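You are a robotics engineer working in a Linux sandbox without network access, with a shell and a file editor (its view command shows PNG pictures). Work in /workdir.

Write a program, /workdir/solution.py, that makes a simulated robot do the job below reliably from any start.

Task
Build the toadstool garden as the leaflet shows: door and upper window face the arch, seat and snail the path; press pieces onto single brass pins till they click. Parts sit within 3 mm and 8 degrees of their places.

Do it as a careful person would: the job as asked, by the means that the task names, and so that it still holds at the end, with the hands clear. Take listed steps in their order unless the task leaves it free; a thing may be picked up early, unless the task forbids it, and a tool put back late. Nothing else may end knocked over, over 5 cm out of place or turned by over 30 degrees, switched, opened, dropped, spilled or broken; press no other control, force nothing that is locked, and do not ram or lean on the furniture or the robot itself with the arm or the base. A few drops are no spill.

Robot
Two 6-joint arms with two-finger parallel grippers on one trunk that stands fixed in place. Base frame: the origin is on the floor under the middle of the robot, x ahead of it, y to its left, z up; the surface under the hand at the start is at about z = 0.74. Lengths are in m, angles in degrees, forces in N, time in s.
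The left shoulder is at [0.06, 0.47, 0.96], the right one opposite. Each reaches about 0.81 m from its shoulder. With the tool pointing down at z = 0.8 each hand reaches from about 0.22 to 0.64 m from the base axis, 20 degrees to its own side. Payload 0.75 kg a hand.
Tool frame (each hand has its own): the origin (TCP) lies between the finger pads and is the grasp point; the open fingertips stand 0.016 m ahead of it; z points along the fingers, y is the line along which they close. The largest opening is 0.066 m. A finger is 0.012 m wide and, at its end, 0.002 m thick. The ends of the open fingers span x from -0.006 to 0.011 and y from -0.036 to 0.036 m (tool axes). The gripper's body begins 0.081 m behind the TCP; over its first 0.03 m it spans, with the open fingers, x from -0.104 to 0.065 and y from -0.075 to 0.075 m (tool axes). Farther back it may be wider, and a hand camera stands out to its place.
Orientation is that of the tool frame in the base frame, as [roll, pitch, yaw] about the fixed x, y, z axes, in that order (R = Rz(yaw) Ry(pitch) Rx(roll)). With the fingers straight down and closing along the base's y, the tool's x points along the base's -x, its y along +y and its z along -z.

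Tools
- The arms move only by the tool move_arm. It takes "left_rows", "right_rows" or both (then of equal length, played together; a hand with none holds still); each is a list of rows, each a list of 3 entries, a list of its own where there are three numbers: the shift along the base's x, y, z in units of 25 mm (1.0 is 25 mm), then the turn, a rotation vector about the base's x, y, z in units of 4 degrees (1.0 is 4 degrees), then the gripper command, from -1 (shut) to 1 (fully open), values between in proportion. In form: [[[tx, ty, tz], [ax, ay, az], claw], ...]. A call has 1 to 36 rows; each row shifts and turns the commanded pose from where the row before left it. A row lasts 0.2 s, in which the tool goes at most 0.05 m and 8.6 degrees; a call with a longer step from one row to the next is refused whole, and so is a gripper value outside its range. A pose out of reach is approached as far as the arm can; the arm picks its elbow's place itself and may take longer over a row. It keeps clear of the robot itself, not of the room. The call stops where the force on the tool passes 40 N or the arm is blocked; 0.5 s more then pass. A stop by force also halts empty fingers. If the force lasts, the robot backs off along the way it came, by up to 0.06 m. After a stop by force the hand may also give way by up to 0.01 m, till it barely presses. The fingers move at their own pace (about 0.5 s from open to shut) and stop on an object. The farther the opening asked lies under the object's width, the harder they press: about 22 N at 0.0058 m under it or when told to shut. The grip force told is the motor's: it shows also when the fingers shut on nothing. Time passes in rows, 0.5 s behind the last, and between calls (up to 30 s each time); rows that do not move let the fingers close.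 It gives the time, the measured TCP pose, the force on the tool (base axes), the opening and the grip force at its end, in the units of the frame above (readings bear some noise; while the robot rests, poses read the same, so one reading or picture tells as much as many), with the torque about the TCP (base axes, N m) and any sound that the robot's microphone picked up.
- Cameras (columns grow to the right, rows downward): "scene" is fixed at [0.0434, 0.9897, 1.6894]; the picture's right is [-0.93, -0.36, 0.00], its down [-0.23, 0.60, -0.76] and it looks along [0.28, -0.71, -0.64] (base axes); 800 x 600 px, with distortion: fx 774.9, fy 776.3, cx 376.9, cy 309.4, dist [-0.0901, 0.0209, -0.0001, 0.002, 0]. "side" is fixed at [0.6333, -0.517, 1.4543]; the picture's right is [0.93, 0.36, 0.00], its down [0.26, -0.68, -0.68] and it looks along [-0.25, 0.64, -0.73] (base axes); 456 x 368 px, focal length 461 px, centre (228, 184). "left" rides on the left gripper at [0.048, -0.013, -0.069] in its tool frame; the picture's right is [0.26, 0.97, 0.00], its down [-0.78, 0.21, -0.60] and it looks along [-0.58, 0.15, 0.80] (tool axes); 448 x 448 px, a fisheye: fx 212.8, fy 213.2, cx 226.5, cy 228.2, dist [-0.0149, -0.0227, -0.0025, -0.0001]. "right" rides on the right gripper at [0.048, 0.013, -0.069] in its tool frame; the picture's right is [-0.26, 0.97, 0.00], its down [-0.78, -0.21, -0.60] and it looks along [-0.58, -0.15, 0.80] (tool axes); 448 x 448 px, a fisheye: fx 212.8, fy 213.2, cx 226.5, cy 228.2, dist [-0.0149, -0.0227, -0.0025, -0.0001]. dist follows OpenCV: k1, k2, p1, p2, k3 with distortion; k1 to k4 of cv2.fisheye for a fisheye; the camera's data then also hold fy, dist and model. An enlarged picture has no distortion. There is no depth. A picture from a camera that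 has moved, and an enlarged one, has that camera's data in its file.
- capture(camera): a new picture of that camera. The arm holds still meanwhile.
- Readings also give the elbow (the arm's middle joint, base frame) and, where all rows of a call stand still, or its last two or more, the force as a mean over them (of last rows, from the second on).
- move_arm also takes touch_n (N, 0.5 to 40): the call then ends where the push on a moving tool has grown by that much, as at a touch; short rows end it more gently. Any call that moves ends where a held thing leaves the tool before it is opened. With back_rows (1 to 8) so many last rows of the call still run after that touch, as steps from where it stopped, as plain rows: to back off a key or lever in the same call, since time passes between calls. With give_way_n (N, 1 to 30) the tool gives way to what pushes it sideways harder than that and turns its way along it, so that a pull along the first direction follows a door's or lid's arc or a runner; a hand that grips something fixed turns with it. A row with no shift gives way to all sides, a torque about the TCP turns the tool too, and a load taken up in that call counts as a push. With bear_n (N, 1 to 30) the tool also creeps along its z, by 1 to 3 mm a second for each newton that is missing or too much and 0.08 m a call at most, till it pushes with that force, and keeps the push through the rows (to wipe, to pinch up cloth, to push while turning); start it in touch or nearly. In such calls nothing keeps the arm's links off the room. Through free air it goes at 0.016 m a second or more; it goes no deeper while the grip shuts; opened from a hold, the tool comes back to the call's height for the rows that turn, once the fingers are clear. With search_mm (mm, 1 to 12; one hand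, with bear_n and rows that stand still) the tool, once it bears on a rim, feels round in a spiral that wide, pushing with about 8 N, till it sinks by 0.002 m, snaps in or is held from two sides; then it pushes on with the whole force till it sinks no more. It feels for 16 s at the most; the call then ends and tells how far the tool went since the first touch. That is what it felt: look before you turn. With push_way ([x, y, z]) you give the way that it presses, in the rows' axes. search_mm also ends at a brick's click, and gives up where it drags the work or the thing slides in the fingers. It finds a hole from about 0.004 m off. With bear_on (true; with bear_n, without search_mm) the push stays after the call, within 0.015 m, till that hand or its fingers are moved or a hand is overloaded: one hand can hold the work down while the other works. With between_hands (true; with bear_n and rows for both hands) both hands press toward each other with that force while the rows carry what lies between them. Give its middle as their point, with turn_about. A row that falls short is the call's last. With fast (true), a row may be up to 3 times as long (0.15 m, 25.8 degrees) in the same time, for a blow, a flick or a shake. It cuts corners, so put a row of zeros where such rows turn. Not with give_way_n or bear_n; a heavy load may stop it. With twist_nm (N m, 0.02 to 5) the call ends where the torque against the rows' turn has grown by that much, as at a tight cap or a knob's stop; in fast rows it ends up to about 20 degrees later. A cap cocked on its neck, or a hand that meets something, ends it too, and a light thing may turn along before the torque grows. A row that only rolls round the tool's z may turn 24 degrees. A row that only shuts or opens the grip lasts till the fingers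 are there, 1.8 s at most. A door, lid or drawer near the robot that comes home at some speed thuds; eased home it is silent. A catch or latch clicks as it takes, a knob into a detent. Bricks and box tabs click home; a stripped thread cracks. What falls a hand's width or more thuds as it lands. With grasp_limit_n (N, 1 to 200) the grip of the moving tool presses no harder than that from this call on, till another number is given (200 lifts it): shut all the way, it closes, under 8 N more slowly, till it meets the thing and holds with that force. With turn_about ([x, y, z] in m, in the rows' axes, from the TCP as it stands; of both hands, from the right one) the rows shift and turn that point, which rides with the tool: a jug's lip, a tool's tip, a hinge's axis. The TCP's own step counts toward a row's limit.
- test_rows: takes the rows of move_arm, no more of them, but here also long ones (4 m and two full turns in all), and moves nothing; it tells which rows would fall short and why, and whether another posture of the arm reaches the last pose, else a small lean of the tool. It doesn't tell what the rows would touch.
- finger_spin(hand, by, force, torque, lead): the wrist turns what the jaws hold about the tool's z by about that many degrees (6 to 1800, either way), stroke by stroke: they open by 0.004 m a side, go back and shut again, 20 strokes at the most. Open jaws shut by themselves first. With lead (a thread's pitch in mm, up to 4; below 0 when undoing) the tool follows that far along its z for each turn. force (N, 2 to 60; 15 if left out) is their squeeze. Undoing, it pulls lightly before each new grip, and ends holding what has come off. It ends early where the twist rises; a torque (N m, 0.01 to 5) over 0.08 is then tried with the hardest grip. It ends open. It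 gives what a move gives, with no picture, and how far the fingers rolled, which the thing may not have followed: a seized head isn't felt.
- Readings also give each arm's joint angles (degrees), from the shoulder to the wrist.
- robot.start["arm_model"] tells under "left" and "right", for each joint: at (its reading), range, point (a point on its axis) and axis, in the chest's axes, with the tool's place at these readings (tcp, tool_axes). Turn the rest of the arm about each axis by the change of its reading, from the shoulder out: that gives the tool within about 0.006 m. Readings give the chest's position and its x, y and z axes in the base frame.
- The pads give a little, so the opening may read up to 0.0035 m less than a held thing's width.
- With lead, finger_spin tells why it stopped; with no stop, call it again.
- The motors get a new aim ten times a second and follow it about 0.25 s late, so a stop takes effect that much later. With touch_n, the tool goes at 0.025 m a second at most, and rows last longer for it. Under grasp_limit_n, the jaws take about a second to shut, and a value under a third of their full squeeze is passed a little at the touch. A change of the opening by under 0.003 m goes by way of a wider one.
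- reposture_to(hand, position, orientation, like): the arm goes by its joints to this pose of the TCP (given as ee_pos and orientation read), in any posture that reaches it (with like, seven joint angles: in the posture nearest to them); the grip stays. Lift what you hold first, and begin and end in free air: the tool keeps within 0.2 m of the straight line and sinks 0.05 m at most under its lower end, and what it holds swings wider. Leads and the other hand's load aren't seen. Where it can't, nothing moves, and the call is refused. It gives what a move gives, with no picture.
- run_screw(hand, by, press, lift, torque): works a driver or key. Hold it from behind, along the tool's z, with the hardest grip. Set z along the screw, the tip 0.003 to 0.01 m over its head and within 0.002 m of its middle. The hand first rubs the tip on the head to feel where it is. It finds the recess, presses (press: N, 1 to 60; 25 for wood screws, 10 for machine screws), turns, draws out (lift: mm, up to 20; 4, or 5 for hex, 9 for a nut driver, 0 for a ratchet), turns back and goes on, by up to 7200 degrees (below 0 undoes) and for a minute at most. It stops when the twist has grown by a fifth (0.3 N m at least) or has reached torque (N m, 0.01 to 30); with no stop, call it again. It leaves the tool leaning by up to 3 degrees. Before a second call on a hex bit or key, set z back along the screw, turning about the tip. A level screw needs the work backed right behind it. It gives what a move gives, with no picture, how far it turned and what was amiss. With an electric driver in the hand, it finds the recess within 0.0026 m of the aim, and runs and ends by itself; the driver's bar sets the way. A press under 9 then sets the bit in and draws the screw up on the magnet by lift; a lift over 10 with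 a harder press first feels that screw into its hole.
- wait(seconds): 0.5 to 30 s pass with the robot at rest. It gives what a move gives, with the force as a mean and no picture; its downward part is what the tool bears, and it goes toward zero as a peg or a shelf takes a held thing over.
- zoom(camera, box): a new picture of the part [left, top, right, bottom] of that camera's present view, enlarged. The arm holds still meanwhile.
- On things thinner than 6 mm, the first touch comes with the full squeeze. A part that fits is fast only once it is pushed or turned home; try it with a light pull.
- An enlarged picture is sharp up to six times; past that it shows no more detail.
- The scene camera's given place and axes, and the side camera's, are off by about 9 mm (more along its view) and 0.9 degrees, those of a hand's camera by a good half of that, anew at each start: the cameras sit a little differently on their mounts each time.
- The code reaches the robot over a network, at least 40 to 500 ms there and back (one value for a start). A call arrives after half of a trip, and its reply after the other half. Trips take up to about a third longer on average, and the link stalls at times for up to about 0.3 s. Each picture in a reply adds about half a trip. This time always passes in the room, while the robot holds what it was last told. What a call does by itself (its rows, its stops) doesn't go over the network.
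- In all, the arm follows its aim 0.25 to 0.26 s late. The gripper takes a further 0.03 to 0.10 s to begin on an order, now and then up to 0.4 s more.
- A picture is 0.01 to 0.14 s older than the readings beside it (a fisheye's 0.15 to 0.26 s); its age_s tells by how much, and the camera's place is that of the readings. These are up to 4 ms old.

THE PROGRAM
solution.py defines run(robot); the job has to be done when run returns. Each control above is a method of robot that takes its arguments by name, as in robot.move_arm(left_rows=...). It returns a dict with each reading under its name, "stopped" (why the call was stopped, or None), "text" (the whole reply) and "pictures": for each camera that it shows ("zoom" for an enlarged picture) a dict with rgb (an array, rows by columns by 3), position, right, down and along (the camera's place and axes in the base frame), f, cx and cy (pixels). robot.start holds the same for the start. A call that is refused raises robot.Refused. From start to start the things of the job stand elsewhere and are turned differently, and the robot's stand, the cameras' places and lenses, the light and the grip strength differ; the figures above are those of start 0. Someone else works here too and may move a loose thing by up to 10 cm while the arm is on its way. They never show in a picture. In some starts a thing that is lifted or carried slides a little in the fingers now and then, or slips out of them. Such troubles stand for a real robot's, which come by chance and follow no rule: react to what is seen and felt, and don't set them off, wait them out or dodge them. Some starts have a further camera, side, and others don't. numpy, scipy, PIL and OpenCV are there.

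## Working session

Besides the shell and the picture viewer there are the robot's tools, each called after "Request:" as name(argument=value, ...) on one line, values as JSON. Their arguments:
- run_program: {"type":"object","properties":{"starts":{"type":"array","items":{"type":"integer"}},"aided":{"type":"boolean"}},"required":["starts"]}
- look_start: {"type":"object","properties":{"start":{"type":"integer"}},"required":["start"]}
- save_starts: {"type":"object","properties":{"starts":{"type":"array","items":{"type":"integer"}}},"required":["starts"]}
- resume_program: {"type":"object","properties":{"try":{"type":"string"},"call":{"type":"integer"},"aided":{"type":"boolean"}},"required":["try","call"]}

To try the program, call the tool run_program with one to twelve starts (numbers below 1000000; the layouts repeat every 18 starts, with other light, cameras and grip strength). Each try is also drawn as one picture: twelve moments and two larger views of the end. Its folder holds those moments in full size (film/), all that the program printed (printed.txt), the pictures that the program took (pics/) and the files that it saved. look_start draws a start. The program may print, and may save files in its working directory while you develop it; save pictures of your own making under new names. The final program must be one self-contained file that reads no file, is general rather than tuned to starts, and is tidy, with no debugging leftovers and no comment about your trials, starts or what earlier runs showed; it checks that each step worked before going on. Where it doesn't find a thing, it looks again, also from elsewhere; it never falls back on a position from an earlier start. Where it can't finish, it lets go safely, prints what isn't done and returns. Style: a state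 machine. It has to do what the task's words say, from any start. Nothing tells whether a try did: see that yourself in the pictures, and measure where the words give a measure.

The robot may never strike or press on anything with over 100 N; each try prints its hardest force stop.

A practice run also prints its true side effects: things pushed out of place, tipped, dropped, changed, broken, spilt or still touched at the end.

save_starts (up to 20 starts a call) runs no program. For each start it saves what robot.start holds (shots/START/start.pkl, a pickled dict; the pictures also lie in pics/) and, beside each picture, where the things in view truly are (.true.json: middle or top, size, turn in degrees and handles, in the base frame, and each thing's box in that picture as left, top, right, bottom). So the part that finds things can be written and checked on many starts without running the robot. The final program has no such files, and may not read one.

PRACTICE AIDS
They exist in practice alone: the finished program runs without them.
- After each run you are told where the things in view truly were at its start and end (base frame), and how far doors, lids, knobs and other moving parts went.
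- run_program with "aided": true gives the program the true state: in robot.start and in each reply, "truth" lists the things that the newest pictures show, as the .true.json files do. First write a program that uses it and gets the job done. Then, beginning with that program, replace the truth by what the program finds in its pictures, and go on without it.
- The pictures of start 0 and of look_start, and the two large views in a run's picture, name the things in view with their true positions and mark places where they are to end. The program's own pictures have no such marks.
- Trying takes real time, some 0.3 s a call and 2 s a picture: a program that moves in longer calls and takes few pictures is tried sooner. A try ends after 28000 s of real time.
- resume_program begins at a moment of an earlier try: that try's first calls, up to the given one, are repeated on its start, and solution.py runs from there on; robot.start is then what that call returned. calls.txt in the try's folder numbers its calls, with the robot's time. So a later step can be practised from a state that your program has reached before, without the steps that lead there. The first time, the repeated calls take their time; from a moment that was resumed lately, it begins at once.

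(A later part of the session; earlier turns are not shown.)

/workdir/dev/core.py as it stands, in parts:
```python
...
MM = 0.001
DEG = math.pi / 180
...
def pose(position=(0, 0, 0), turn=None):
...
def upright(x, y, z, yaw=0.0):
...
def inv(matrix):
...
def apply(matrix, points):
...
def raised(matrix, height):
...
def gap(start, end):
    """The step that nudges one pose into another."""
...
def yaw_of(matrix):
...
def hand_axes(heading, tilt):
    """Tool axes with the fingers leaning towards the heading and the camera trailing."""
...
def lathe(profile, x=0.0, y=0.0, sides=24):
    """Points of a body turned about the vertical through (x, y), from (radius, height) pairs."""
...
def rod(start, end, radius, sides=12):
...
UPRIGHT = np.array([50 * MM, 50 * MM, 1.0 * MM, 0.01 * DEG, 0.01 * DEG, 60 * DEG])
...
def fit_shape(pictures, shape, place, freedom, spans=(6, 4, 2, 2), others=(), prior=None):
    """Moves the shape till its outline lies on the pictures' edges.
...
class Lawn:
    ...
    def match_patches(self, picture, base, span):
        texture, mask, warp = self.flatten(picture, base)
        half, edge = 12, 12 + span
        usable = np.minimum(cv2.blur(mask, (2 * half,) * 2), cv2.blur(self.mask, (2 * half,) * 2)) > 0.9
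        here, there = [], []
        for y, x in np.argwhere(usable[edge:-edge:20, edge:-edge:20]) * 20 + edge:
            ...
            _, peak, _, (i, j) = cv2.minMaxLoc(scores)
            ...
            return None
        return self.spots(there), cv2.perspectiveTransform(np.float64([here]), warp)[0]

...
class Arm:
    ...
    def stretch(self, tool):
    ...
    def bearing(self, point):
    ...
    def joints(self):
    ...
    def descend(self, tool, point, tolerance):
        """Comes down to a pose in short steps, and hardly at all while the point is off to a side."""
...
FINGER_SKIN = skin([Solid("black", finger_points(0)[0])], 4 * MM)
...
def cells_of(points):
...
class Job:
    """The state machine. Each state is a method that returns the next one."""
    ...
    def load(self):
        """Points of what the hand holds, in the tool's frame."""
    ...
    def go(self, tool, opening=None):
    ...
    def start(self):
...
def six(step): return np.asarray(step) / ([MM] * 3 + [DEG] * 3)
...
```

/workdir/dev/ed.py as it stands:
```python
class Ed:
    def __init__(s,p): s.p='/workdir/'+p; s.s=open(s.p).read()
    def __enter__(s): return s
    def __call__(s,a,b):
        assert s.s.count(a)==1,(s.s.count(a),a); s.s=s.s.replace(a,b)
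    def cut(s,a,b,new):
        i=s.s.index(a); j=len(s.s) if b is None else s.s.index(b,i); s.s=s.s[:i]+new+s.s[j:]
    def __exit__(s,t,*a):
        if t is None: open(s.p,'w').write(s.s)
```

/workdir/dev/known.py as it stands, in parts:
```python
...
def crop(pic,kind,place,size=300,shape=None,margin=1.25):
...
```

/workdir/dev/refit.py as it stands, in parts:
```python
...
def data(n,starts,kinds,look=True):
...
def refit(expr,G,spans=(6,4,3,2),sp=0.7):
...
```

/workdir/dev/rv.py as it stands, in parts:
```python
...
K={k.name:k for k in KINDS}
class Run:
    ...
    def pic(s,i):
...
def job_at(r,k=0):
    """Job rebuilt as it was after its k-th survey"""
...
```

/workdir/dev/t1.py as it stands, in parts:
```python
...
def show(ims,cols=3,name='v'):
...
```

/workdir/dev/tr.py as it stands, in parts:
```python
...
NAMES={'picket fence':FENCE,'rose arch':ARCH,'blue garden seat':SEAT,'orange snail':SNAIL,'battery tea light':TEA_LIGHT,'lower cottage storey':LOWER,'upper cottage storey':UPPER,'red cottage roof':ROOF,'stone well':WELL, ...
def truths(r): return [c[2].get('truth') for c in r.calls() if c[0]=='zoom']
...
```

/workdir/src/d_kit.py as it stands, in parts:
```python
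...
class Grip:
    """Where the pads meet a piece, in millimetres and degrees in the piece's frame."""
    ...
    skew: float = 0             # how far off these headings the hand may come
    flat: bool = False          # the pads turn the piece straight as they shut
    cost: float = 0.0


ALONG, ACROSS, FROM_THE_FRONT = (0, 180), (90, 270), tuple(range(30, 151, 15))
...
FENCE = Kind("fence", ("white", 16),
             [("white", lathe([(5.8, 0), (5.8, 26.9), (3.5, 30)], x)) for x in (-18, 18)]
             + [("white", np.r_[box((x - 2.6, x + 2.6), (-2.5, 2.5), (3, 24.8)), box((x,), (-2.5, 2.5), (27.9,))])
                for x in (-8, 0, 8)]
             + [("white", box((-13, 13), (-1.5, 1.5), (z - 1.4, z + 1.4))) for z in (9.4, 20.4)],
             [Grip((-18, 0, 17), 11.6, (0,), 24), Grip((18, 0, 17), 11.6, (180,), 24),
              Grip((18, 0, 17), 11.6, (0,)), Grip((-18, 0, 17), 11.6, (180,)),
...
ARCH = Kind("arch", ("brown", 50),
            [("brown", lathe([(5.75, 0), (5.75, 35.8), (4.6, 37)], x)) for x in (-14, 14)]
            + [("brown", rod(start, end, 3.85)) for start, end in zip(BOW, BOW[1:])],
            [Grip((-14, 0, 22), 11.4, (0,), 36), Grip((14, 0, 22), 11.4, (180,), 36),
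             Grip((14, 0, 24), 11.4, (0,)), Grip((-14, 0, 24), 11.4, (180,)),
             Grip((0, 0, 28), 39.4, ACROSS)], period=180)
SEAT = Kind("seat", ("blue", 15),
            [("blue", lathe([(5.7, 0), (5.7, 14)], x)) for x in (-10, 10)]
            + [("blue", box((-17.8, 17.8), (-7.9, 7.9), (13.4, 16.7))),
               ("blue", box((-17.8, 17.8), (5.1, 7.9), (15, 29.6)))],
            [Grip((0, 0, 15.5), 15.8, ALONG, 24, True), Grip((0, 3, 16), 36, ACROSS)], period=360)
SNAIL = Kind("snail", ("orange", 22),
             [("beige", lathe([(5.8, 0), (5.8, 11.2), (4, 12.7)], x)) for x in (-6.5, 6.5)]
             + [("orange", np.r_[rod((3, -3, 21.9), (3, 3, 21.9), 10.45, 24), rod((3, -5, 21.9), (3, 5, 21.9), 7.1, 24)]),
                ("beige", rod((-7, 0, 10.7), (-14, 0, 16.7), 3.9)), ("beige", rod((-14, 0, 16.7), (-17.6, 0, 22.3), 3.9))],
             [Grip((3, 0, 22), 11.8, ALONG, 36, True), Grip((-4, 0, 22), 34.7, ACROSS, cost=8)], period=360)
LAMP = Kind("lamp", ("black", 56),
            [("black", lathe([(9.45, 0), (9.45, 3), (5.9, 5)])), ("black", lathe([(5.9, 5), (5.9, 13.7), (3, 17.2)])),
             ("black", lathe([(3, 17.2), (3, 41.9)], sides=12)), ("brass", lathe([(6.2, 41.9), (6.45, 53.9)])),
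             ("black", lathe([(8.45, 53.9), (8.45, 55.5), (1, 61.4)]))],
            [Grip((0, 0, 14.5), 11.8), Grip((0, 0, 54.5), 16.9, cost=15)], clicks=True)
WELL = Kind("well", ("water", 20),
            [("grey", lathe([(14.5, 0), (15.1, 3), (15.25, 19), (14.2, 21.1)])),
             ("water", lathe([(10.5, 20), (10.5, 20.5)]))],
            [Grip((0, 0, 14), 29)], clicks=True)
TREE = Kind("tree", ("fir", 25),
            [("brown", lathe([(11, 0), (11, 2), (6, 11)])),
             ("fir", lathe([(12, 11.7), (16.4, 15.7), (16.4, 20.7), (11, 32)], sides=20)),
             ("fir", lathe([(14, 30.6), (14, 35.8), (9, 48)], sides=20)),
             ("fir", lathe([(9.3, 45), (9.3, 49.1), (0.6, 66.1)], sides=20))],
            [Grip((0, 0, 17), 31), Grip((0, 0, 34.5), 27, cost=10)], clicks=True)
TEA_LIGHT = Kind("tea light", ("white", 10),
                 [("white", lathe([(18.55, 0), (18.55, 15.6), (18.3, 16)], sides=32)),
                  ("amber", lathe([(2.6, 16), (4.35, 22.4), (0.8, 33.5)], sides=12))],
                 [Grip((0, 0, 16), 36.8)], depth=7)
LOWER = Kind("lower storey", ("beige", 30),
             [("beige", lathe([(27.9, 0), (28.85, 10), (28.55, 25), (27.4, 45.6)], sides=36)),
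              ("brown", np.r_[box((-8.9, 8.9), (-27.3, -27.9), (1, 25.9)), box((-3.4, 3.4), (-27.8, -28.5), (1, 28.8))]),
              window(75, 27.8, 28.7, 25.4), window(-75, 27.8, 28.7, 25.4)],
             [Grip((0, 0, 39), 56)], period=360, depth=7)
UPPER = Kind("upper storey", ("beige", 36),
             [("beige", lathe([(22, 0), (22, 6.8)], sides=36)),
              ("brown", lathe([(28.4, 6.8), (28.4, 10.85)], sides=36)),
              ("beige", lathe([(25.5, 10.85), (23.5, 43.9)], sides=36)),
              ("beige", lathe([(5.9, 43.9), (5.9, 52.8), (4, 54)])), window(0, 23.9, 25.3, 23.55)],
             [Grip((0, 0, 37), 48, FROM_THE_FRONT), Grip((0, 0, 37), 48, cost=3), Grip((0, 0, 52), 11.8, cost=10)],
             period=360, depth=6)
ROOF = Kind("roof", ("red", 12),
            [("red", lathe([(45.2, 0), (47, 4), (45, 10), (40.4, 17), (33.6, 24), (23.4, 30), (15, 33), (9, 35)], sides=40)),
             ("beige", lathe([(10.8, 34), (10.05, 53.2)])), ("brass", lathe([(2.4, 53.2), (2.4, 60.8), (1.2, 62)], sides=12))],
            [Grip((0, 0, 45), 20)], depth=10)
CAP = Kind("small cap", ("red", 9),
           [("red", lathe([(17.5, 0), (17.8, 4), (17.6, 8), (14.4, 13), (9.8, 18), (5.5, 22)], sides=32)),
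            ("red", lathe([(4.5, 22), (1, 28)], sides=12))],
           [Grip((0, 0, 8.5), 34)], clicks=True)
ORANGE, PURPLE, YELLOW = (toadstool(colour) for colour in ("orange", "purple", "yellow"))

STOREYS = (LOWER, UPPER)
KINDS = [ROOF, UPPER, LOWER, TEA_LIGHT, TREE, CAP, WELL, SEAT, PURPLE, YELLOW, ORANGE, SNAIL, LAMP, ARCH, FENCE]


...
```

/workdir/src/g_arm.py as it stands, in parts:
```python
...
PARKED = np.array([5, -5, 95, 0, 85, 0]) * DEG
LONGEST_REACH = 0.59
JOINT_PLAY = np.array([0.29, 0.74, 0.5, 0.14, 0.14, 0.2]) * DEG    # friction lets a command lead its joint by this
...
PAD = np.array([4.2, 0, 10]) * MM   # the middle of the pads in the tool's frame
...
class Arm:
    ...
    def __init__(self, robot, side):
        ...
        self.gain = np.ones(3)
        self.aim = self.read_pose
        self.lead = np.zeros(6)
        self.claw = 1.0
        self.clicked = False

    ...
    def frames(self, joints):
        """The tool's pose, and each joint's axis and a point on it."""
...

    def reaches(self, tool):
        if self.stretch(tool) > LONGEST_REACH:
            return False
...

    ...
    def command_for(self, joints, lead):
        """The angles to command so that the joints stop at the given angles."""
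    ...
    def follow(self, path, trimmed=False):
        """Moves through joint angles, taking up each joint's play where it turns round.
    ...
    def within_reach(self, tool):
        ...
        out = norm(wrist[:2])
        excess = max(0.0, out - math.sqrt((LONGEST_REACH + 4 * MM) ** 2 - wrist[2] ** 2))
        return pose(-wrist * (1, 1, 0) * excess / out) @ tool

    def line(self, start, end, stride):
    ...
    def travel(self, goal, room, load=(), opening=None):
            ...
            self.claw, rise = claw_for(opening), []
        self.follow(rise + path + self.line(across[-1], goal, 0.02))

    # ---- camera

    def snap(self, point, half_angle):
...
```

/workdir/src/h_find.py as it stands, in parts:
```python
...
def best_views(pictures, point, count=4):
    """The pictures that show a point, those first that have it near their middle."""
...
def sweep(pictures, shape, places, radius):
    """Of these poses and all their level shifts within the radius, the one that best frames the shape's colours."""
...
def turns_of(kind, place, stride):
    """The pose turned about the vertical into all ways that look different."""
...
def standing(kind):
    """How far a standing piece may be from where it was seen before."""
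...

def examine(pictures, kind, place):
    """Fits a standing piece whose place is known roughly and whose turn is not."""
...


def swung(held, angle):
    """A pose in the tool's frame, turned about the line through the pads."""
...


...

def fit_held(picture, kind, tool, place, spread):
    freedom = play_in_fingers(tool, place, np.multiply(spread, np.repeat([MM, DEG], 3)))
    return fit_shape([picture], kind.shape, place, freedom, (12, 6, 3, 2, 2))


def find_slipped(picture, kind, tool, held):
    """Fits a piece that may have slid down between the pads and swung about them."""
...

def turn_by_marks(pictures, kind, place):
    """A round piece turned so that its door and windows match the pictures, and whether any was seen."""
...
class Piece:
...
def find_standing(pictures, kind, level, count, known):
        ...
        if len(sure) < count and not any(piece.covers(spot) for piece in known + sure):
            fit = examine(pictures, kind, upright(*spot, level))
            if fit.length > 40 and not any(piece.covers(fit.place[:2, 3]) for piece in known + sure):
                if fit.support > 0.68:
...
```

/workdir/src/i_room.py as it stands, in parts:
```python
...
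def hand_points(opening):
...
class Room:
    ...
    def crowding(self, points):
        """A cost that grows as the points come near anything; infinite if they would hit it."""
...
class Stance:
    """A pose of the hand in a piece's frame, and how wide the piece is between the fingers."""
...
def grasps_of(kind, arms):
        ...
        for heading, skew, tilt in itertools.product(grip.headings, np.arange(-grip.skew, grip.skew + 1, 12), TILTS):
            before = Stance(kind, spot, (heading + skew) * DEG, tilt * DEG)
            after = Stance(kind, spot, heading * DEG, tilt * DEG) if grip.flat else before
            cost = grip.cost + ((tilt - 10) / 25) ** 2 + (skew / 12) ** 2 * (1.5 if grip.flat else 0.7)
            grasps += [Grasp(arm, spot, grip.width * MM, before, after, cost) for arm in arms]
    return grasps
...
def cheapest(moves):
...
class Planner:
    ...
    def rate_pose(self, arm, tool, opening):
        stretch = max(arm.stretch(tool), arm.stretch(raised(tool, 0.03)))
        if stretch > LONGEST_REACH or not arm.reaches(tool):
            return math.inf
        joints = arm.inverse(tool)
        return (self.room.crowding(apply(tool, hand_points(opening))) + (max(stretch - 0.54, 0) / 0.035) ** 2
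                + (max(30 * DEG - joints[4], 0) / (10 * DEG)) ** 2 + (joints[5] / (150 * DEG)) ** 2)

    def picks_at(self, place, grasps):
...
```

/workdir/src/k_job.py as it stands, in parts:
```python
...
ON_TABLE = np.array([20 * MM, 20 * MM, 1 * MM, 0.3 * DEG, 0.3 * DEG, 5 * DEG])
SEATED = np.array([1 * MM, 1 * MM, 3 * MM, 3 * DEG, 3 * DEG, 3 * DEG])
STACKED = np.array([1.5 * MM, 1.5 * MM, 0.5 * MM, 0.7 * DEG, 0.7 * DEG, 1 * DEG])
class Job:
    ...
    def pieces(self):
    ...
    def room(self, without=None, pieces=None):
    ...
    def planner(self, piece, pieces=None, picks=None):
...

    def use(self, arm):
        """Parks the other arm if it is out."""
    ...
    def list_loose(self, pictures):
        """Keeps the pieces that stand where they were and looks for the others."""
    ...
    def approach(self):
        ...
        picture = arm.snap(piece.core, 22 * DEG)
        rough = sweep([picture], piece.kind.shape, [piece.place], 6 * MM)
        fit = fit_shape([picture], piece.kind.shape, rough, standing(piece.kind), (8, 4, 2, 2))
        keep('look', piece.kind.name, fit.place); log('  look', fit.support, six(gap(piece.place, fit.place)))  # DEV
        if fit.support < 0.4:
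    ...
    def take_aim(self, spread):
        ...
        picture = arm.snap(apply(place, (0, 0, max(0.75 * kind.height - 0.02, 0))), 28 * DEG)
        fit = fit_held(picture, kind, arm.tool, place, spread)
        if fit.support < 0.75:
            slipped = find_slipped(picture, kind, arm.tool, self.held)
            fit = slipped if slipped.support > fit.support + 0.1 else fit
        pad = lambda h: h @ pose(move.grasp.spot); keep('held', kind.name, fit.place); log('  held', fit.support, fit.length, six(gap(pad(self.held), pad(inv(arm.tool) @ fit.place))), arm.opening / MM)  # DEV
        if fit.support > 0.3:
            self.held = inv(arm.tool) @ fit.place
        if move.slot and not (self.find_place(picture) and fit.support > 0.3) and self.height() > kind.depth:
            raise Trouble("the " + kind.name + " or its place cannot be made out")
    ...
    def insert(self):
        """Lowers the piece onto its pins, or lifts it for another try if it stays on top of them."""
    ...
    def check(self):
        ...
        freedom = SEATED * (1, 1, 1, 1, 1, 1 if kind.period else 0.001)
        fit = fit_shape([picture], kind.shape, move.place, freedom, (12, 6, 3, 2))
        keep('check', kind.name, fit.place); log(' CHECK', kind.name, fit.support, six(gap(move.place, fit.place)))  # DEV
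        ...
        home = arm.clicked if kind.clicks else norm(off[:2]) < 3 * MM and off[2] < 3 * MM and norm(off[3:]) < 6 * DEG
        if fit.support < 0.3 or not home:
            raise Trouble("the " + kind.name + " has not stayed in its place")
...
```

View /workdir/dev/v.png

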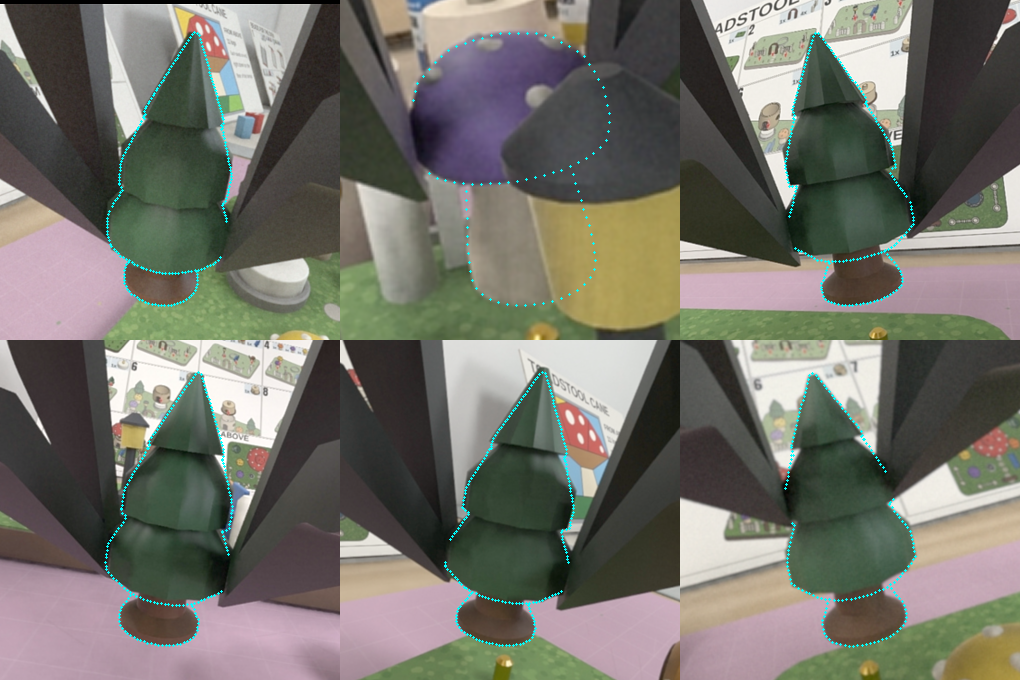

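```bash
cd /workdir && python - <<'E'
import sys; sys.path.insert(0,'dev')
from ed import Ed
with Ed('src/d_kit.py') as e:
    e('Grip((0, 0, 52), 11.8, cost=10)','Grip((0, 0, 54.5), 11.8, cost=10)')
    e('''    flat: bool = False          # the pads turn the piece straight as they shut
''','''    rest: float = 0             # how much of that is left once the pads have turned the piece by shutting
''')
    e('[Grip((-18, 0, 17), 11.6, (0,), 24), Grip((18, 0, 17), 11.6, (180,), 24),','[Grip((-18, 0, 17), 11.6, (0,), 60, 24), Grip((18, 0, 17), 11.6, (180,), 60, 24),')
    e('[Grip((-14, 0, 22), 11.4, (0,), 36), Grip((14, 0, 22), 11.4, (180,), 36),','[Grip((-14, 0, 22), 11.4, (0,), 60, 60), Grip((14, 0, 22), 11.4, (180,), 60, 60),')
    e('Grip((0, 0, 15.5), 15.8, ALONG, 24, True), Grip((0, 3, 16), 36, ACROSS)','Grip((0, 0, 15.5), 15.8, ALONG, 48), Grip((0, 3, 16), 36, ACROSS, 12)')
    e('Grip((3, 0, 22), 11.8, ALONG, 36, True)','Grip((3, 0, 22), 11.8, ALONG, 60)')
with Ed('src/i_room.py') as e:
    e('''            before = Stance(kind, spot, (heading + skew) * DEG, tilt * DEG)
            after = Stance(kind, spot, heading * DEG, tilt * DEG) if grip.flat else before
            cost = grip.cost + ((tilt - 10) / 25) ** 2 + (skew / 12) ** 2 * (1.5 if grip.flat else 0.7)
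''','''            rest = np.clip(skew, -grip.rest, grip.rest)
            before, after = (Stance(kind, spot, (heading + off) * DEG, tilt * DEG) for off in (skew, rest))
            cost = grip.cost + ((tilt - 10) / 25) ** 2 + (skew / 14) ** 2 + ((skew - rest) / 14) ** 2
''')
with Ed('src/h_find.py') as e:
    e.cut('def examine(','def swung(','''def examine(views, kind, place, others=()):
    """Fits a standing piece whose place is known roughly and whose turn is not."""
    if kind.radius > 16 * MM:
        place = sweep(views, kind.shape, turns_of(kind, place, 30 * DEG)[:6], kind.radius)
    places = [sweep(views, kind.shape, turns_of(kind, place, 15 * DEG), 9 * MM)]
    if kind in (SNAIL, SEAT):
        places.append(sweep(views, kind.shape, turns_of(kind, places[0], 15 * DEG)[11:14], 12 * MM))
    return max((fit_shape(views, kind.shape, place, UPRIGHT, (6, 4, 2), others) for place in places),
               key=lambda fit: fit.support)


''')
    e('''            fit = examine(pictures, kind, upright(*spot, level))
''','''            place = upright(*spot, level)
            fit = examine(best_views(pictures, apply(place, kind.core)), kind, place)
''')
    e('def fit_held(picture, kind, tool, place, spread):','def fit_held(picture, kind, tool, place, spread, others):')
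    e('(12, 6, 3, 2, 2))','(12, 6, 3, 2, 2), others)')
    e.cut('def find_slipped(','def turn_by_marks','''def find_slipped(picture, kind, tool, held, others):
    """Fits a piece that may have turned between the pads, or slid down and swung about them."""
    pads = pose(apply(tool, PAD))
    groups = [[pads @ upright(0, 0, 0, yaw * DEG) @ inv(pads) @ tool @ held for yaw in range(-40, 41, 8)]]
    for slide in np.arange(-4, 26, 4) * MM:
        lower = inv(tool) @ raised(tool @ held, -slide)
        groups.append([tool @ swung(lower, angle * DEG) for angle in range(-96, 97, 8)])
    fits = [fit_held(picture, kind, tool, sweep([picture], kind.shape, places, 3 * MM), (4, 0.5, 4, 3, 8, 4), others)
            for places in groups]
    return max(fits, key=lambda fit: fit.support * min(fit.length, 120))


''')
with Ed('src/k_job.py') as e:
    e('''    def use(self, arm):''','''    def neighbours(self, place):
        """(shape, pose) of the other pieces that may hide the one under way at this place."""
        return [(piece.kind.shape, piece.place) for piece in self.pieces()
                if piece is not self.move.piece and norm(piece.place[:2, 3] - place[:2, 3]) < 0.1]

    def use(self, arm):''')
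    e('''        rough = sweep([picture], piece.kind.shape, [piece.place], 6 * MM)
        fit = fit_shape([picture], piece.kind.shape, rough, standing(piece.kind), (8, 4, 2, 2))
''','''        rough, others = sweep([picture], piece.kind.shape, [piece.place], 6 * MM), self.neighbours(piece.place)
        fit = fit_shape([picture], piece.kind.shape, rough, standing(piece.kind), (8, 4, 2, 2), others)
        if fit.support < 0.8 and piece.kind.period and piece.kind not in STOREYS:
            fit = max(fit, examine([picture], piece.kind, fit.place, others), key=lambda fit: fit.support)
''')
    e('''        fit = fit_held(picture, kind, arm.tool, place, spread)''','''        others = self.neighbours(place)
        fit = fit_held(picture, kind, arm.tool, place, spread, others)''')
    e('find_slipped(picture, kind, arm.tool, self.held)','find_slipped(picture, kind, arm.tool, self.held, others)')
    e('''        if fit.support > 0.3:
            self.held''','''        if fit.support > 0.25:
            self.held''')
    e('and fit.support > 0.3) and','and fit.support > 0.25) and')
    e('freedom, (12, 6, 3, 2))','freedom, (12, 6, 3, 2), self.neighbours(move.place))')
    e('if fit.support < 0.3 or not home','if fit.support < 0.25 or not home')
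with Ed('src/g_arm.py') as e:
    e('''        self.lead = np.zeros(6)
        self.claw''','''        self.lead = np.zeros(6)
        self.aim_guessed = False
        self.claw''')
    e('''        self.aim = self.read_pose
        self.lead = np.clip(''','''        self.aim, self.aim_guessed = self.read_pose, True
        self.lead = np.clip(''')
    e('''        self.follow(rise + path + self.line(across[-1], goal, 0.02))
''','''        self.follow(rise + path + self.line(across[-1], goal, 0.02))
        if self.aim_guessed:
            self.aim, self.aim_guessed = self.frames(self.command_for(self.joints, self.lead))[0], False
''')
E
python dev/build.py dev; cd dev; cat > x1.py <<'E'
from rv import *
from tr import truths,NAMES
for s in eval(sys.argv[1]):
    r=Run(20,s); j=job_at(r,0); T=[x for t in truths(r)[20:40] if t for x in t]; j.loose=[]; j.list_loose(j.pics); out=[]
    for p in j.loose:
        if p.kind in(SNAIL,SEAT):
            x=[x for x in T if NAMES.get(x['name']) is p.kind][-1]; out.append(round((yaw_of(p.place)/DEG-x['yaw']+180)%360-180))
    for t,i,a in r.keep:
        if t=='look' and K[a[0]] in(SNAIL,SEAT):
            k=K[a[0]]; x=[x for x in truths(r)[i] if NAMES.get(x['name']) is k][0]; f=examine([r.pic(i)],k,a[1]@upright(0.003,0,0,math.pi)); out.append((round((yaw_of(f.place)/DEG-x['yaw']+180)%360-180),round(float(f.support),2)))
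    print(s,len(j.loose),out)
E
cat > cover.py <<'E'
"""which far places/turns have no pick (bare base, nothing else)"""
from rv import *
r=Run(20,55); j=job_at(r,0); j.loose=[]; j.clutter[:]=0
for k in (FENCE,ARCH,SEAT,SNAIL,LAMP,TREE,WELL,CAP,TEA_LIGHT,UPPER,LOWER,ROOF,ORANGE):
    out=[]
    for x,y in ((.62,0.0),(.65,0.0),(.67,-.08),(.70,-.15)):
        c=[cheapest(j.planner(Piece(k,upright(x,y,j.table,yaw*DEG))).picks).cost for yaw in (range(0,180,15) if k.period and k not in STOREYS else [0])]
        out.append(' '.join('-' if v==math.inf else str(round(v)) for v in c))
    print(k.name[:5],' | '.join(out))
E
(python x1.py "(53,55,56,52,54)" > o1.txt & python cover.py > o2.txt; wait); cat o1.txt o2.txt; python plan2.py "[(20,55),(20,53)]"
```

```text
53 19 [-1, 0, (176, 0.48), (0, 0.72), (-1, 0.75), (-1, 0.75), (-1, 0.77), (-1, 0.82)]
55 19 [0, -2, (0, 0.97), (0, 0.83)]
56 19 [0, -2, (0, 0.66), (0, 0.98), (0, 0.85)]
52 19 [1, 0, (0, 0.78), (0, 0.98), (1, 0.97)]
54 19 [0, 0, (0, 0.75), (0, 0.87), (-1, 0.67)]
fence 9 6 3 3 4 5 11 5 4 3 3 6 | - - - - - - - - - - - - | 4 3 3 3 4 6 11 5 4 5 18 11 | 3 2 2 3 4 6 11 4 3 3 10 5
arch 7 4 4 4 4 6 10 5 4 3 4 4 | - - - - - - - - - - - - | 4 3 3 3 4 6 11 4 4 4 15 7 | 3 2 2 3 4 6 4 3 3 3 10 5
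seat - - - - - - - - - - - - | - - - - - - - - - - - - | 10 5 4 5 6 11 7 4 4 4 6 19 | 5 4 4 3 6 11 5 4 3 3 5 9
snail 20 13 8 6 7 20 20 14 10 4 5 9 | - - - - - - - - - - - - | 7 5 4 5 6 10 18 12 12 13 27 17 | 5 4 4 4 6 10 12 11 11 12 17 9
lamp 19 | 23 | 4 | 3
tree 14 | - | 4 | 3
well - | - | 4 | 3
small - | - | 5 | 4
tea l - | - | 4 | 3
upper 4 | 18 | 4 | 3
lower 4 | - | 4 | 3
roof 4 | - | 4 | 3
orang 6 | - | 4 | 3
55 [(-0.6, True), (-0.0, True)] 19 19 fen>2@3 sea>6@5 sna>33@5 lam>1@7 tre^13@14 8s
53 [(-3.2, True), (-0.1, True)] 19 19 sna>5@5 tre11@14 7s
```

```bash
cd /workdir && cat dev/build.py; cat > dev/x_reach.py <<'E'
def plain_run(robot):
    global LONGEST_REACH
    LONGEST_REACH=0.6012
    job=Job(robot); job.start(); job.clutter[:]=0
    for arm in job.arms:
        job.use(arm)
        for st in (0.585,0.595,0.6,0.603):
            h=-arm.sign*40*DEG; R=hand_axes(h,46*DEG); wrist=arm.shoulder+np.r_[math.sqrt(st**2-0.01**2)*np.array([math.cos(h),math.sin(h)]),0.03]
            tool=pose(wrist+R[:,2]*arm.hand,R); job.go(raised(tool,0.035)); a=six(gap(raised(tool,.035),arm.tool)); n=robot.calls
            ok=arm.descend(tool,PAD,1.2*MM); print(arm.side,round(arm.stretch(tool),4),a,ok,robot.calls-n,six(gap(tool,arm.tool)),'cmd',round(arm.stretch(arm.aim),4),arm.joints[2]/DEG//1)
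            arm.slide(raised(arm.tool,0.012)); 
E
cat > dev/x1.py <<'E'
from known import *
r=Run(20,53); ims=[]
for i in (67,70):
    a=[a for t,j,a in r.keep if t=='look' and j==i][0]; f=examine([r.pic(i)],SNAIL,a[1]@upright(0.003,0,0,math.pi))
    ims+=[crop(r.pic(i),SNAIL,f.place,340,margin=2)]
show(ims,2)
E
cd dev; python x1.py
```

```text
import glob,sys,os
os.chdir('/workdir')
core=''.join(open(f).read() for f in sorted(glob.glob('src/*.py')))
dev=open('dev/hooks.py').read()
open('dev/core.py','w').write(core+dev)
if sys.argv[1:]==['final']:
    open('solution.py','w').write(''.join(l for l in core.splitlines(True) if not l.rstrip().endswith('# DEV')).rstrip('\n')+'\n')
elif len(sys.argv)>1:
    open('solution.py','w').write(core+dev+''.join('\n\n'+open(f).read() for f in sys.argv[1:] if f!='dev'))
```

View /workdir/dev/v.png

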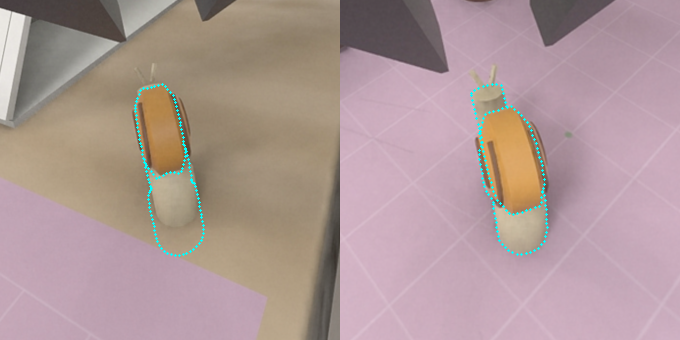

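```bash
cd /workdir && python - <<'E'
import sys; sys.path.insert(0,'dev')
from ed import Ed
with Ed('src/h_find.py') as e:
    e('''    """Fits a piece that may have turned between the pads, or slid down and swung about them."""
    pads = pose(apply(tool, PAD))
    groups = [[pads @ upright(0, 0, 0, yaw * DEG) @ inv(pads) @ tool @ held for yaw in range(-40, 41, 8)]]
''','''    """Fits a piece that may lie turned or reversed between the pads, or has slid down and swung about them."""
    pads = pose(apply(tool, PAD))
    groups = [[pads @ upright(0, 0, 0, yaw * DEG) @ inv(pads) @ tool @ held for yaw in yaws]
              for yaws in (range(-40, 41, 8), range(172, 189, 8))]
''')
with Ed('src/d_kit.py') as e:
    e('''                ("beige", rod((-7''','''                ("brown", rod((3, -5.7, 21.9), (3, 5.7, 21.9), 6, 16)),
                ("beige", rod((-7''')
E
python dev/build.py dev/x_reach.py; cd dev; cat > x1.py <<'E'
from refit import *
G=data(20,(45,48,50,51,52,54,56),[SNAIL])
expr='''[("beige", lathe([(5.8, 0), (5.8, 11.2), (4, 12.7)], x)) for x in (-6.5, 6.5)]+[("orange", np.r_[rod((3, -3.0, 21.9), (3, 3.0, 21.9), 10.45, 24), rod((3, -5.0, 21.9), (3, 5.0, 21.9), 7.1, 24)]),("brown", rod((3.1, -5.7, 21.8), (3.1, 5.7, 21.8), 6.0, 16)),("beige", rod((-7.0, 0, 10.7), (-14.0, 0, 16.7), 3.9)), ("beige", rod((-14.0, 0, 16.7), (-17.6, 0, 22.3), 3.9))]'''
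for _ in range(2): expr,shape,res=refit(expr.replace('?',''),G)
print(expr,res)
old=[s for s in SNAIL.shape if s.colour!='brown']
for sh in(old,shape(SNAIL)): print(np.round([fit_shape([g[1]],sh,g[2],np.array([1*MM]*3+[2*DEG]*3),(6,3,2,2)).support for g in G],2))
r=Run(20,53)
for t,i,a in r.keep:
    if t=='held' and a[0]=='snail' and i<78:
        tool=r.shots[i]['tool']; p=r.pic(i); f0=fit_held(p,SNAIL,tool,a[1],(1.5,.4,1.5,2,3,3),()); f=find_slipped(p,SNAIL,tool,inv(tool)@a[1],()); print(i,round(float(f0.support),2),round(float(f.support),2),round(abs(gap(a[1],f.place)[5])/DEG),end='; ')
show([crop(g[1],SNAIL,g[2],270,shape(SNAIL)) for g in G[::5]][:4],4)
E
python x1.py
```

```text
[("beige", lathe([(5.81, 0), (5.81, 11.22?), (4, 12.70?)], x)) for x in (-6.44, 6.44)]+[("orange", np.r_[rod((3, -2.91, 21.90), (3, 2.91, 21.90), 10.47, 24), rod((3, -3.64, 21.90), (3, 3.64, 21.90), 9.47?, 24)]),("brown", rod((2.34, -6.44, 21.41), (2.34, 6.44, 21.41), 6.08, 16)),("beige", rod((-7.00?, 0, 10.71?), (-14.25, 0, 15.96?), 3.91)), ("beige", rod((-14.25, 0, 15.96?), (-17.37, 0, 22.12), 3.91))] 0.38895443826913834
[0.63 0.7  0.77 0.76 0.88 0.88 0.7  0.75 0.71 0.75 0.81 0.81 0.77 0.85 0.92 0.76 0.8  0.81 0.67 0.79 0.61]
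[0.77 0.73 0.8  0.82 0.83 0.9  0.73 0.76 0.78 0.82 0.82 0.81 0.84 0.82 0.88 0.71 0.77 0.81 0.7  0.75 0.74]
68 0.57 0.56 0; 69 0.57 0.61 0; 72 0.62 0.6 0; 73 0.6 0.63 0; 76 0.49 0.61 176; 77 0.49 0.7 180; 
```

View /workdir/dev/v.png

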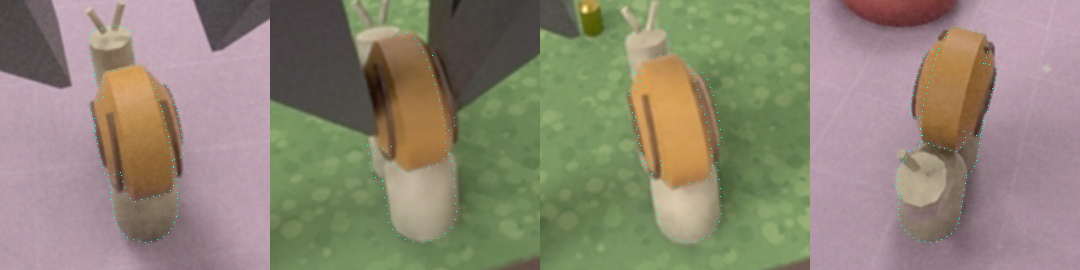

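Request:
run_program(starts=[55], aided=true)

```text
start 55: the program ran to its end; ended at 84 s after 76 calls; force stops 0; side effects: none; picture: runs/021_start55/film.png
truly, at the start (base frame, m): garden base middle [0.482, 0.062, 0.753], turned -90.0 degrees; picket fence middle [0.612, -0.186, 0.755], turned 32.0 degrees; picket fence middle [0.368, -0.159, 0.755], turned 65.0 degrees; picket fence middle [0.321, 0.099, 0.755], turned 147.0 degrees; picket fence middle [0.491, -0.184, 0.755], turned -113.0 degrees; rose arch middle [0.522, -0.113, 0.768], turned -78.0 degrees; blue garden seat middle [0.636, -0.059, 0.755], turned 136.0 degrees; orange snail middle [0.626, -0.006, 0.756], turned 87.0 degrees; battery tea light middle [0.282, 0.33, 0.757], turned 86.0 degrees; lower cottage storey middle [0.351, 0.264, 0.763], turned 9.0 degrees; upper cottage storey middle [0.468, 0.259, 0.767], turned -89.0 degrees; red cottage roof middle [0.595, 0.271, 0.771], turned -101.0 degrees; stone well middle [0.294, -0.187, 0.75], turned 145.0 degrees; tiny yellow toadstool middle [0.423, -0.139, 0.758], turned -74.0 degrees; tiny purple toadstool middle [0.337, -0.013, 0.758], turned 152.0 degrees; tiny orange toadstool middle [0.36, -0.084, 0.758], turned -124.0 degrees
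truly, at the end (base frame, m): garden base middle [0.482, 0.062, 0.753], turned -90.0 degrees; picket fence middle [0.612, -0.186, 0.755], turned 32.0 degrees; picket fence middle [0.368, -0.159, 0.755], turned 65.0 degrees; picket fence middle [0.321, 0.099, 0.755], turned 147.0 degrees; picket fence middle [0.491, -0.184, 0.755], turned -113.0 degrees; rose arch middle [0.522, -0.113, 0.768], turned -78.0 degrees; blue garden seat middle [0.636, -0.059, 0.755], turned 136.0 degrees; orange snail middle [0.626, -0.006, 0.756], turned 87.0 degrees; battery tea light middle [0.282, 0.33, 0.757], turned 86.0 degrees; lower cottage storey middle [0.351, 0.264, 0.763], turned 9.0 degrees; upper cottage storey middle [0.468, 0.259, 0.767], turned -89.0 degrees; red cottage roof middle [0.595, 0.271, 0.771], turned -101.0 degrees; stone well middle [0.294, -0.187, 0.75], turned 145.0 degrees; tiny yellow toadstool middle [0.423, -0.139, 0.758], turned -74.0 degrees; tiny purple toadstool middle [0.337, -0.013, 0.758], turned 152.0 degrees; tiny orange toadstool middle [0.36, -0.084, 0.758], turned -124.0 degrees
left 0.5857 [-0.9 -4.1  3.4 -0.  -0.  -0.5] True 12 [ 0.1  0.1  0.2 -0.3  0.  -0.6] cmd 0.5871 41.0
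left 0.5957 [ 1.2  0.5  4.2 -0.1 -0.4 -0. ] True 4 [-0.1  0.5 -1.6 -0.2  0.1 -0.2] cmd 0.5964 32.0
left 0.6007 [ 3.2  0.5  7.4 -0.4 -0.6  0.3] True 13 [ 0.7  0.8 -2.2  0.2  0.3 -0. ] cmd 0.6019 24.0
left 0.6037 [-0.8  1.8 -7.2  0.4  0.2 -0.2] True 7 [-0.   0.2 -3.  -0.2 -0.1 -0.4] cmd 0.6027 22.0
right 0.5857 [-2.6  2.8  2.  -0.1 -0.2  0.4] True 7 [-1.   0.4  0.2 -0.3 -0.2  0.3] cmd 0.5869 41.0
right 0.5957 [-0.6  1.   2.3  0.2 -0.2  0.1] True 4 [-0.7 -0.5 -2.9  0.2 -0.1  0.1] cmd 0.5945 33.0
right 0.6007 [ 0.9 -1.3  1.  -0.1  0.  -0.3] True 4 [-0.8 -0.5 -2.9 -1.1  0.7  0.1] cmd 0.6033 22.0
right 0.6037 [-2.4 -0.8  1.2 -0.1 -0.  -0.1] True 6 [-0.4 -0.7 -2.3  0.2  0.1  0.1] cmd 0.6045 22.0
cpu 4 shots 0 MB 202
```

```bash
cd /workdir && python - <<'E'
import sys; sys.path.insert(0,'dev')
from ed import Ed
with Ed('src/d_kit.py') as e:
    e.cut('''             + [("orange", np.r_[rod(''','''             [Grip((3, 0, 22)''','''             + [("orange", rod((3, -3.1, 21.9), (3, 3.1, 21.9), 10.45, 24)),
                ("brown", rod((2.4, -6.4, 21.5), (2.4, 6.4, 21.5), 6.1, 16)),
                ("beige", rod((-7, 0, 10.7), (-14.2, 0, 16), 3.9)),
                ("beige", rod((-14.2, 0, 16), (-17.4, 0, 22.1), 3.9))],
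''')
    e('STOREYS = (LOWER, UPPER)\n','STOREYS = (LOWER, UPPER)\nREVERSIBLE = (SNAIL, SEAT)      # these fit their pins the wrong way round too\n')
with Ed('src/h_find.py') as e:
    e('if kind in (SNAIL, SEAT):','if kind in REVERSIBLE:')
    e('''examine(best_views(pictures, apply(place, kind.core)), kind, place)''','''examine(best_views(pictures, apply(place, kind.core), 6 if kind in REVERSIBLE else 4), kind, place)''')
with Ed('src/g_arm.py') as e:
    e('LONGEST_REACH = 0.59','EASY_REACH, LONGEST_REACH = 0.588, 0.6      # from the shoulder to the wrist')
    e('''    def reaches(self, tool):
        if self.stretch(tool) > LONGEST_REACH:''','''    def reaches(self, tool, limit=EASY_REACH):
        if self.stretch(tool) > limit:''')
    e('(LONGEST_REACH + 4 * MM)','(LONGEST_REACH + MM)')
with Ed('src/i_room.py') as e:
    e('not arm.reaches(tool):','not arm.reaches(tool, LONGEST_REACH):')
    e('''        return (self.room.crowding(apply(tool, hand_points(opening))) + (max(stretch - 0.54, 0) / 0.035) ** 2
''','''        return (self.room.crowding(apply(tool, hand_points(opening)))
                + (max(stretch - 0.54, 0) / 0.035) ** 2 + (max(stretch - EASY_REACH, 0) / 0.003) ** 2
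''')
with Ed('src/k_job.py') as e:
    e('''            fit = max(fit, examine([picture], piece.kind, fit.place, others), key=lambda fit: fit.support)
''','''            afresh = examine([picture], piece.kind, fit.place, others)
            fit = afresh if afresh.support > fit.support + 0.1 else fit
''')
    e('''        fit = fit_shape([picture], kind.shape, move.place, freedom, (12, 6, 3, 2), self.neighbours(move.place))
''','''        fit = max((fit_shape([picture], kind.shape, move.place @ upright(0, 0, 0, turn), freedom, (12, 6, 3, 2),
                             self.neighbours(move.place)) for turn in (0, math.pi)[:1 + (kind in REVERSIBLE)]),
                  key=lambda fit: fit.support)
''')
    e('''        if fit.support < 0.25 or not home:
''','''        if fit.support < 0.25 or not home:
            move.piece.place = upright(*move.place[:3, 3], yaw_of(fit.place))
''')
    e('SEATED = np.array([1 * MM, 1 * MM, 3 * MM,','SEATED = np.array([1 * MM, 1 * MM, 2 * MM,')
E
python dev/build.py dev; cd dev; cat > x1.py <<'E'
from rv import *
from tr import truths,NAMES
for n,s in eval(sys.argv[1]):
    r=Run(n,s); i0=[x for x in r.keep if x[0]=='survey'][0]; pics=[r.pic(q) for q in range(i0[1]-17,i0[1]+1)]; TT=truths(r); T=[x for t in TT[20:38] if t for x in t]; out=[]
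    for nm,p in i0[2][0]:
        k=K[nm]
        if k in REVERSIBLE:
            v=best_views(pics,apply(p,k.core),6); x=[x for x in T if NAMES.get(x['name']) is k][-1]; f=examine(v,k,upright(*(p[:3,3]+(.004,-.003,0)))); err=(yaw_of(f.place)/DEG-x['yaw']+180)%360-180
            g=fit_shape(v,k.shape,sweep(v,k.shape,turns_of(k,f.place,15*DEG)[11:14],12*MM),UPRIGHT,(6,4,2)); out.append(f"{nm[:2]} {f.support:.2f}/{g.support:.2f}"+('!' if abs(err)>5 else ''))
    L={i:a for t,i,a in r.keep if t=='lawn' and a[0] is not None}
    for t,i,a in r.keep:
        if t=='check' and K[a[0]] in REVERSIBLE and i in L:
            out.append('/'.join(f"{fit_shape([r.pic(i)],K[a[0]].shape,L[i][0]@L[i][1]@upright(0,0,0,y),SEATED,(12,6,3,2)).support:.2f}" for y in(0,math.pi)))
    print(s,*out,end=' | ')
E
(python x1.py "[(19,s) for s in range(44,52)]+[(18,s) for s in range(36,39)]" > o1.txt & python x1.py "[(20,s) for s in range(52,57)]+[(18,s) for s in range(39,44)]" > o2.txt; wait); cat o1.txt o2.txt; sed -i 's/(.65,0.0),(.67,-.08),(.70,-.15)/(.635,0.0)/' cover.py; python cover.py | tr '\n' ';'
```

```text
44 se 0.95/0.79 sn 0.84/0.43 0.75/0.35 0.87/0.73 | 45 se 0.84/0.58 sn 0.80/0.48 0.70/0.33 0.97/0.51 | 46 se 0.94/0.65 sn 0.80/0.49 0.69/0.33 0.99/0.65 | 47 se 0.94/0.63 sn 0.83/0.53 0.69/0.49 0.99/0.72 | 48 se 0.94/0.68 sn 0.83/0.52 | 49 sn 0.80/0.51 0.60/0.23 0.94/0.64 | 50 se 0.95/0.58 sn 0.79/0.45 0.73/0.48 0.95/0.76 | 51 se 0.91/0.70 sn 0.84/0.51 0.77/0.45 0.99/0.80 | 36 se 0.87/0.53 sn 0.78/0.52 0.78/0.46 0.96/0.77 | 37 se 0.96/0.60 sn 0.81/0.53 0.72/0.45 0.98/0.72 | 38 se 0.95/0.72 sn 0.66/0.44 | 52 se 0.91/0.65 sn 0.82/0.56 0.82/0.47 0.98/0.79 | 53 se 0.96/0.77 sn 0.64/0.57 0.53/0.77 0.92/0.82 | 54 se 0.97/0.59 sn 0.84/0.56 0.75/0.44 0.94/0.83 | 55 se 0.96/0.61 sn 0.81/0.49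 1.00/0.68 | 56 se 0.95/0.69 sn 0.66/0.43 0.72/0.43 0.97/0.76 | 39 se 0.93/0.65 sn 0.73/0.44 0.77/0.37 0.97/0.51 | 40 se 0.93/0.65 sn 0.71/0.54 0.75/0.44 1.00/0.76 | 41 se 0.97/0.67 sn 0.81/0.53 0.73/0.42 0.96/0.58 | 42 se 0.95/0.57 sn 0.81/0.56 0.70/0.48 0.95/0.77 | 43 se 0.95/0.73 sn 0.79/0.55 0.78/0.41 0.98/0.66 | fence 9 6 3 3 4 5 11 5 4 3 3 6 | - 7 5 4 7 8 25 9 7 4 4 7;arch 7 4 4 4 4 6 10 5 4 3 4 4 | 13 6 6 6 7 8 18 9 9 9 5 8;seat - - - - - - - - - - - - | - - - - - - - - - - - -;snail 20 13 8 6 7 20 20 14 10 4 5 9 | - - - - - - - - - - - -;lamp 19 | 20;tree 14 | 18;well - | -;small - | -;tea l - | -;upper 4 | 9;lower 4 | 6;roof 4 | 5;orang 6 | -;
```

```bash
cd /workdir/dev; cat > x1.py <<'E'
from rv import *
r=Run(20,55); j=job_at(r,0); j.loose=[]; j.clutter[:]=0; print(j.base[:3,3],j.table); room=j.room()
for arm in j.arms:
  for t in (34,40,43,46,52):
    P=upright(.62,0,j.table); h=arm.bearing(P[:3,3]); out=[]
    for dh in (-20,-10,0,10,20):
        st=Stance(WELL,np.array([0,0,.014]),h+dh*DEG,t*DEG); tool=P@st.tool; pts=apply(tool,hand_points(.04)); cl=pts[:,2]-np.maximum(room.certain[cells_of(pts)],j.table)
        out.append((round(arm.stretch(tool),3),int(arm.reaches(tool,.6)),round(cl[2*len(FINGER_SKIN):].min()/MM)))
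    print(arm.side,t,out)
E
python x1.py | sed 's/np.float64//g'
```

```text
[0.48 0.06 0.76] 0.7399833909706615
left 34 [((0.626), 0, 31), ((0.62), 0, 31), ((0.618), 0, 27), ((0.62), 0, 27), ((0.626), 0, 27)]
left 40 [((0.61), 0, 21), ((0.603), 0, 14), ((0.601), 0, 17), ((0.603), 0, 17), ((0.61), 0, 16)]
left 43 [((0.603), 0, 16), ((0.596), 0, 9), ((0.593), 0, 12), ((0.596), 0, 11), ((0.603), 0, 5)]
left 46 [((0.597), 0, 11), ((0.589), 0, 4), ((0.586), 0, 4), ((0.589), 0, 6), ((0.597), 0, 0)]
left 52 [((0.585), 0, 1), ((0.576), 0, -6), ((0.573), 1, -6), ((0.576), 0, -6), ((0.585), 0, -10)]
right 34 [((0.626), 0, 27), ((0.62), 0, 27), ((0.618), 0, 27), ((0.62), 0, 27), ((0.626), 0, 34)]
right 40 [((0.611), 0, 17), ((0.603), 0, 17), ((0.601), 0, 17), ((0.603), 0, 17), ((0.611), 0, 25)]
right 43 [((0.604), 0, 12), ((0.596), 0, 12), ((0.593), 0, 12), ((0.596), 0, 12), ((0.604), 0, 20)]
right 46 [((0.597), 0, 7), ((0.589), 0, 7), ((0.586), 0, 7), ((0.589), 0, 7), ((0.597), 0, 23)]
right 52 [((0.586), 0, -3), ((0.576), 0, -3), ((0.573), 1, -3), ((0.576), 0, -3), ((0.586), 0, 14)]
```

```bash
cd /workdir/dev; python -c "
import pickle
s=pickle.load(open('../runs/020_start55/start.pkl','rb')); print(s['arm_model']['left']['range'],s['arm_model']['right']['range'])
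from rv import *
for n in (45,48,50,51,52,53,54,55,56):
    r=Run(20,n); print([np.round(a.offsets[1:3]/DEG,1).tolist() for a in r.A.values()],end='')"
```

```text
[[-175.0, 175.0], [-104.0, 70.0], [0.0, 0.0], [2.0, 178.0], [-175.0, 175.0], [-105.0, 126.0], [-175.0, 175.0]] [[-175.0, 175.0], [-104.0, 70.0], [0.0, 0.0], [2.0, 178.0], [-175.0, 175.0], [-105.0, 126.0], [-175.0, 175.0]]
[[0.5, 0.0], [-0.2, 0.0]][[-0.6, -0.1], [0.1, -0.4]][[-0.4, 0.5], [-0.1, -0.0]][[-0.0, -0.3], [0.2, 0.2]][[0.0, 0.4], [0.3, 0.0]][[0.2, -0.2], [-0.2, 0.4]][[-0.0, 0.6], [-0.5, -0.1]][[-0.3, -0.2], [-0.0, -0.1]][[-0.0, -0.4], [-0.1, -0.1]]
```

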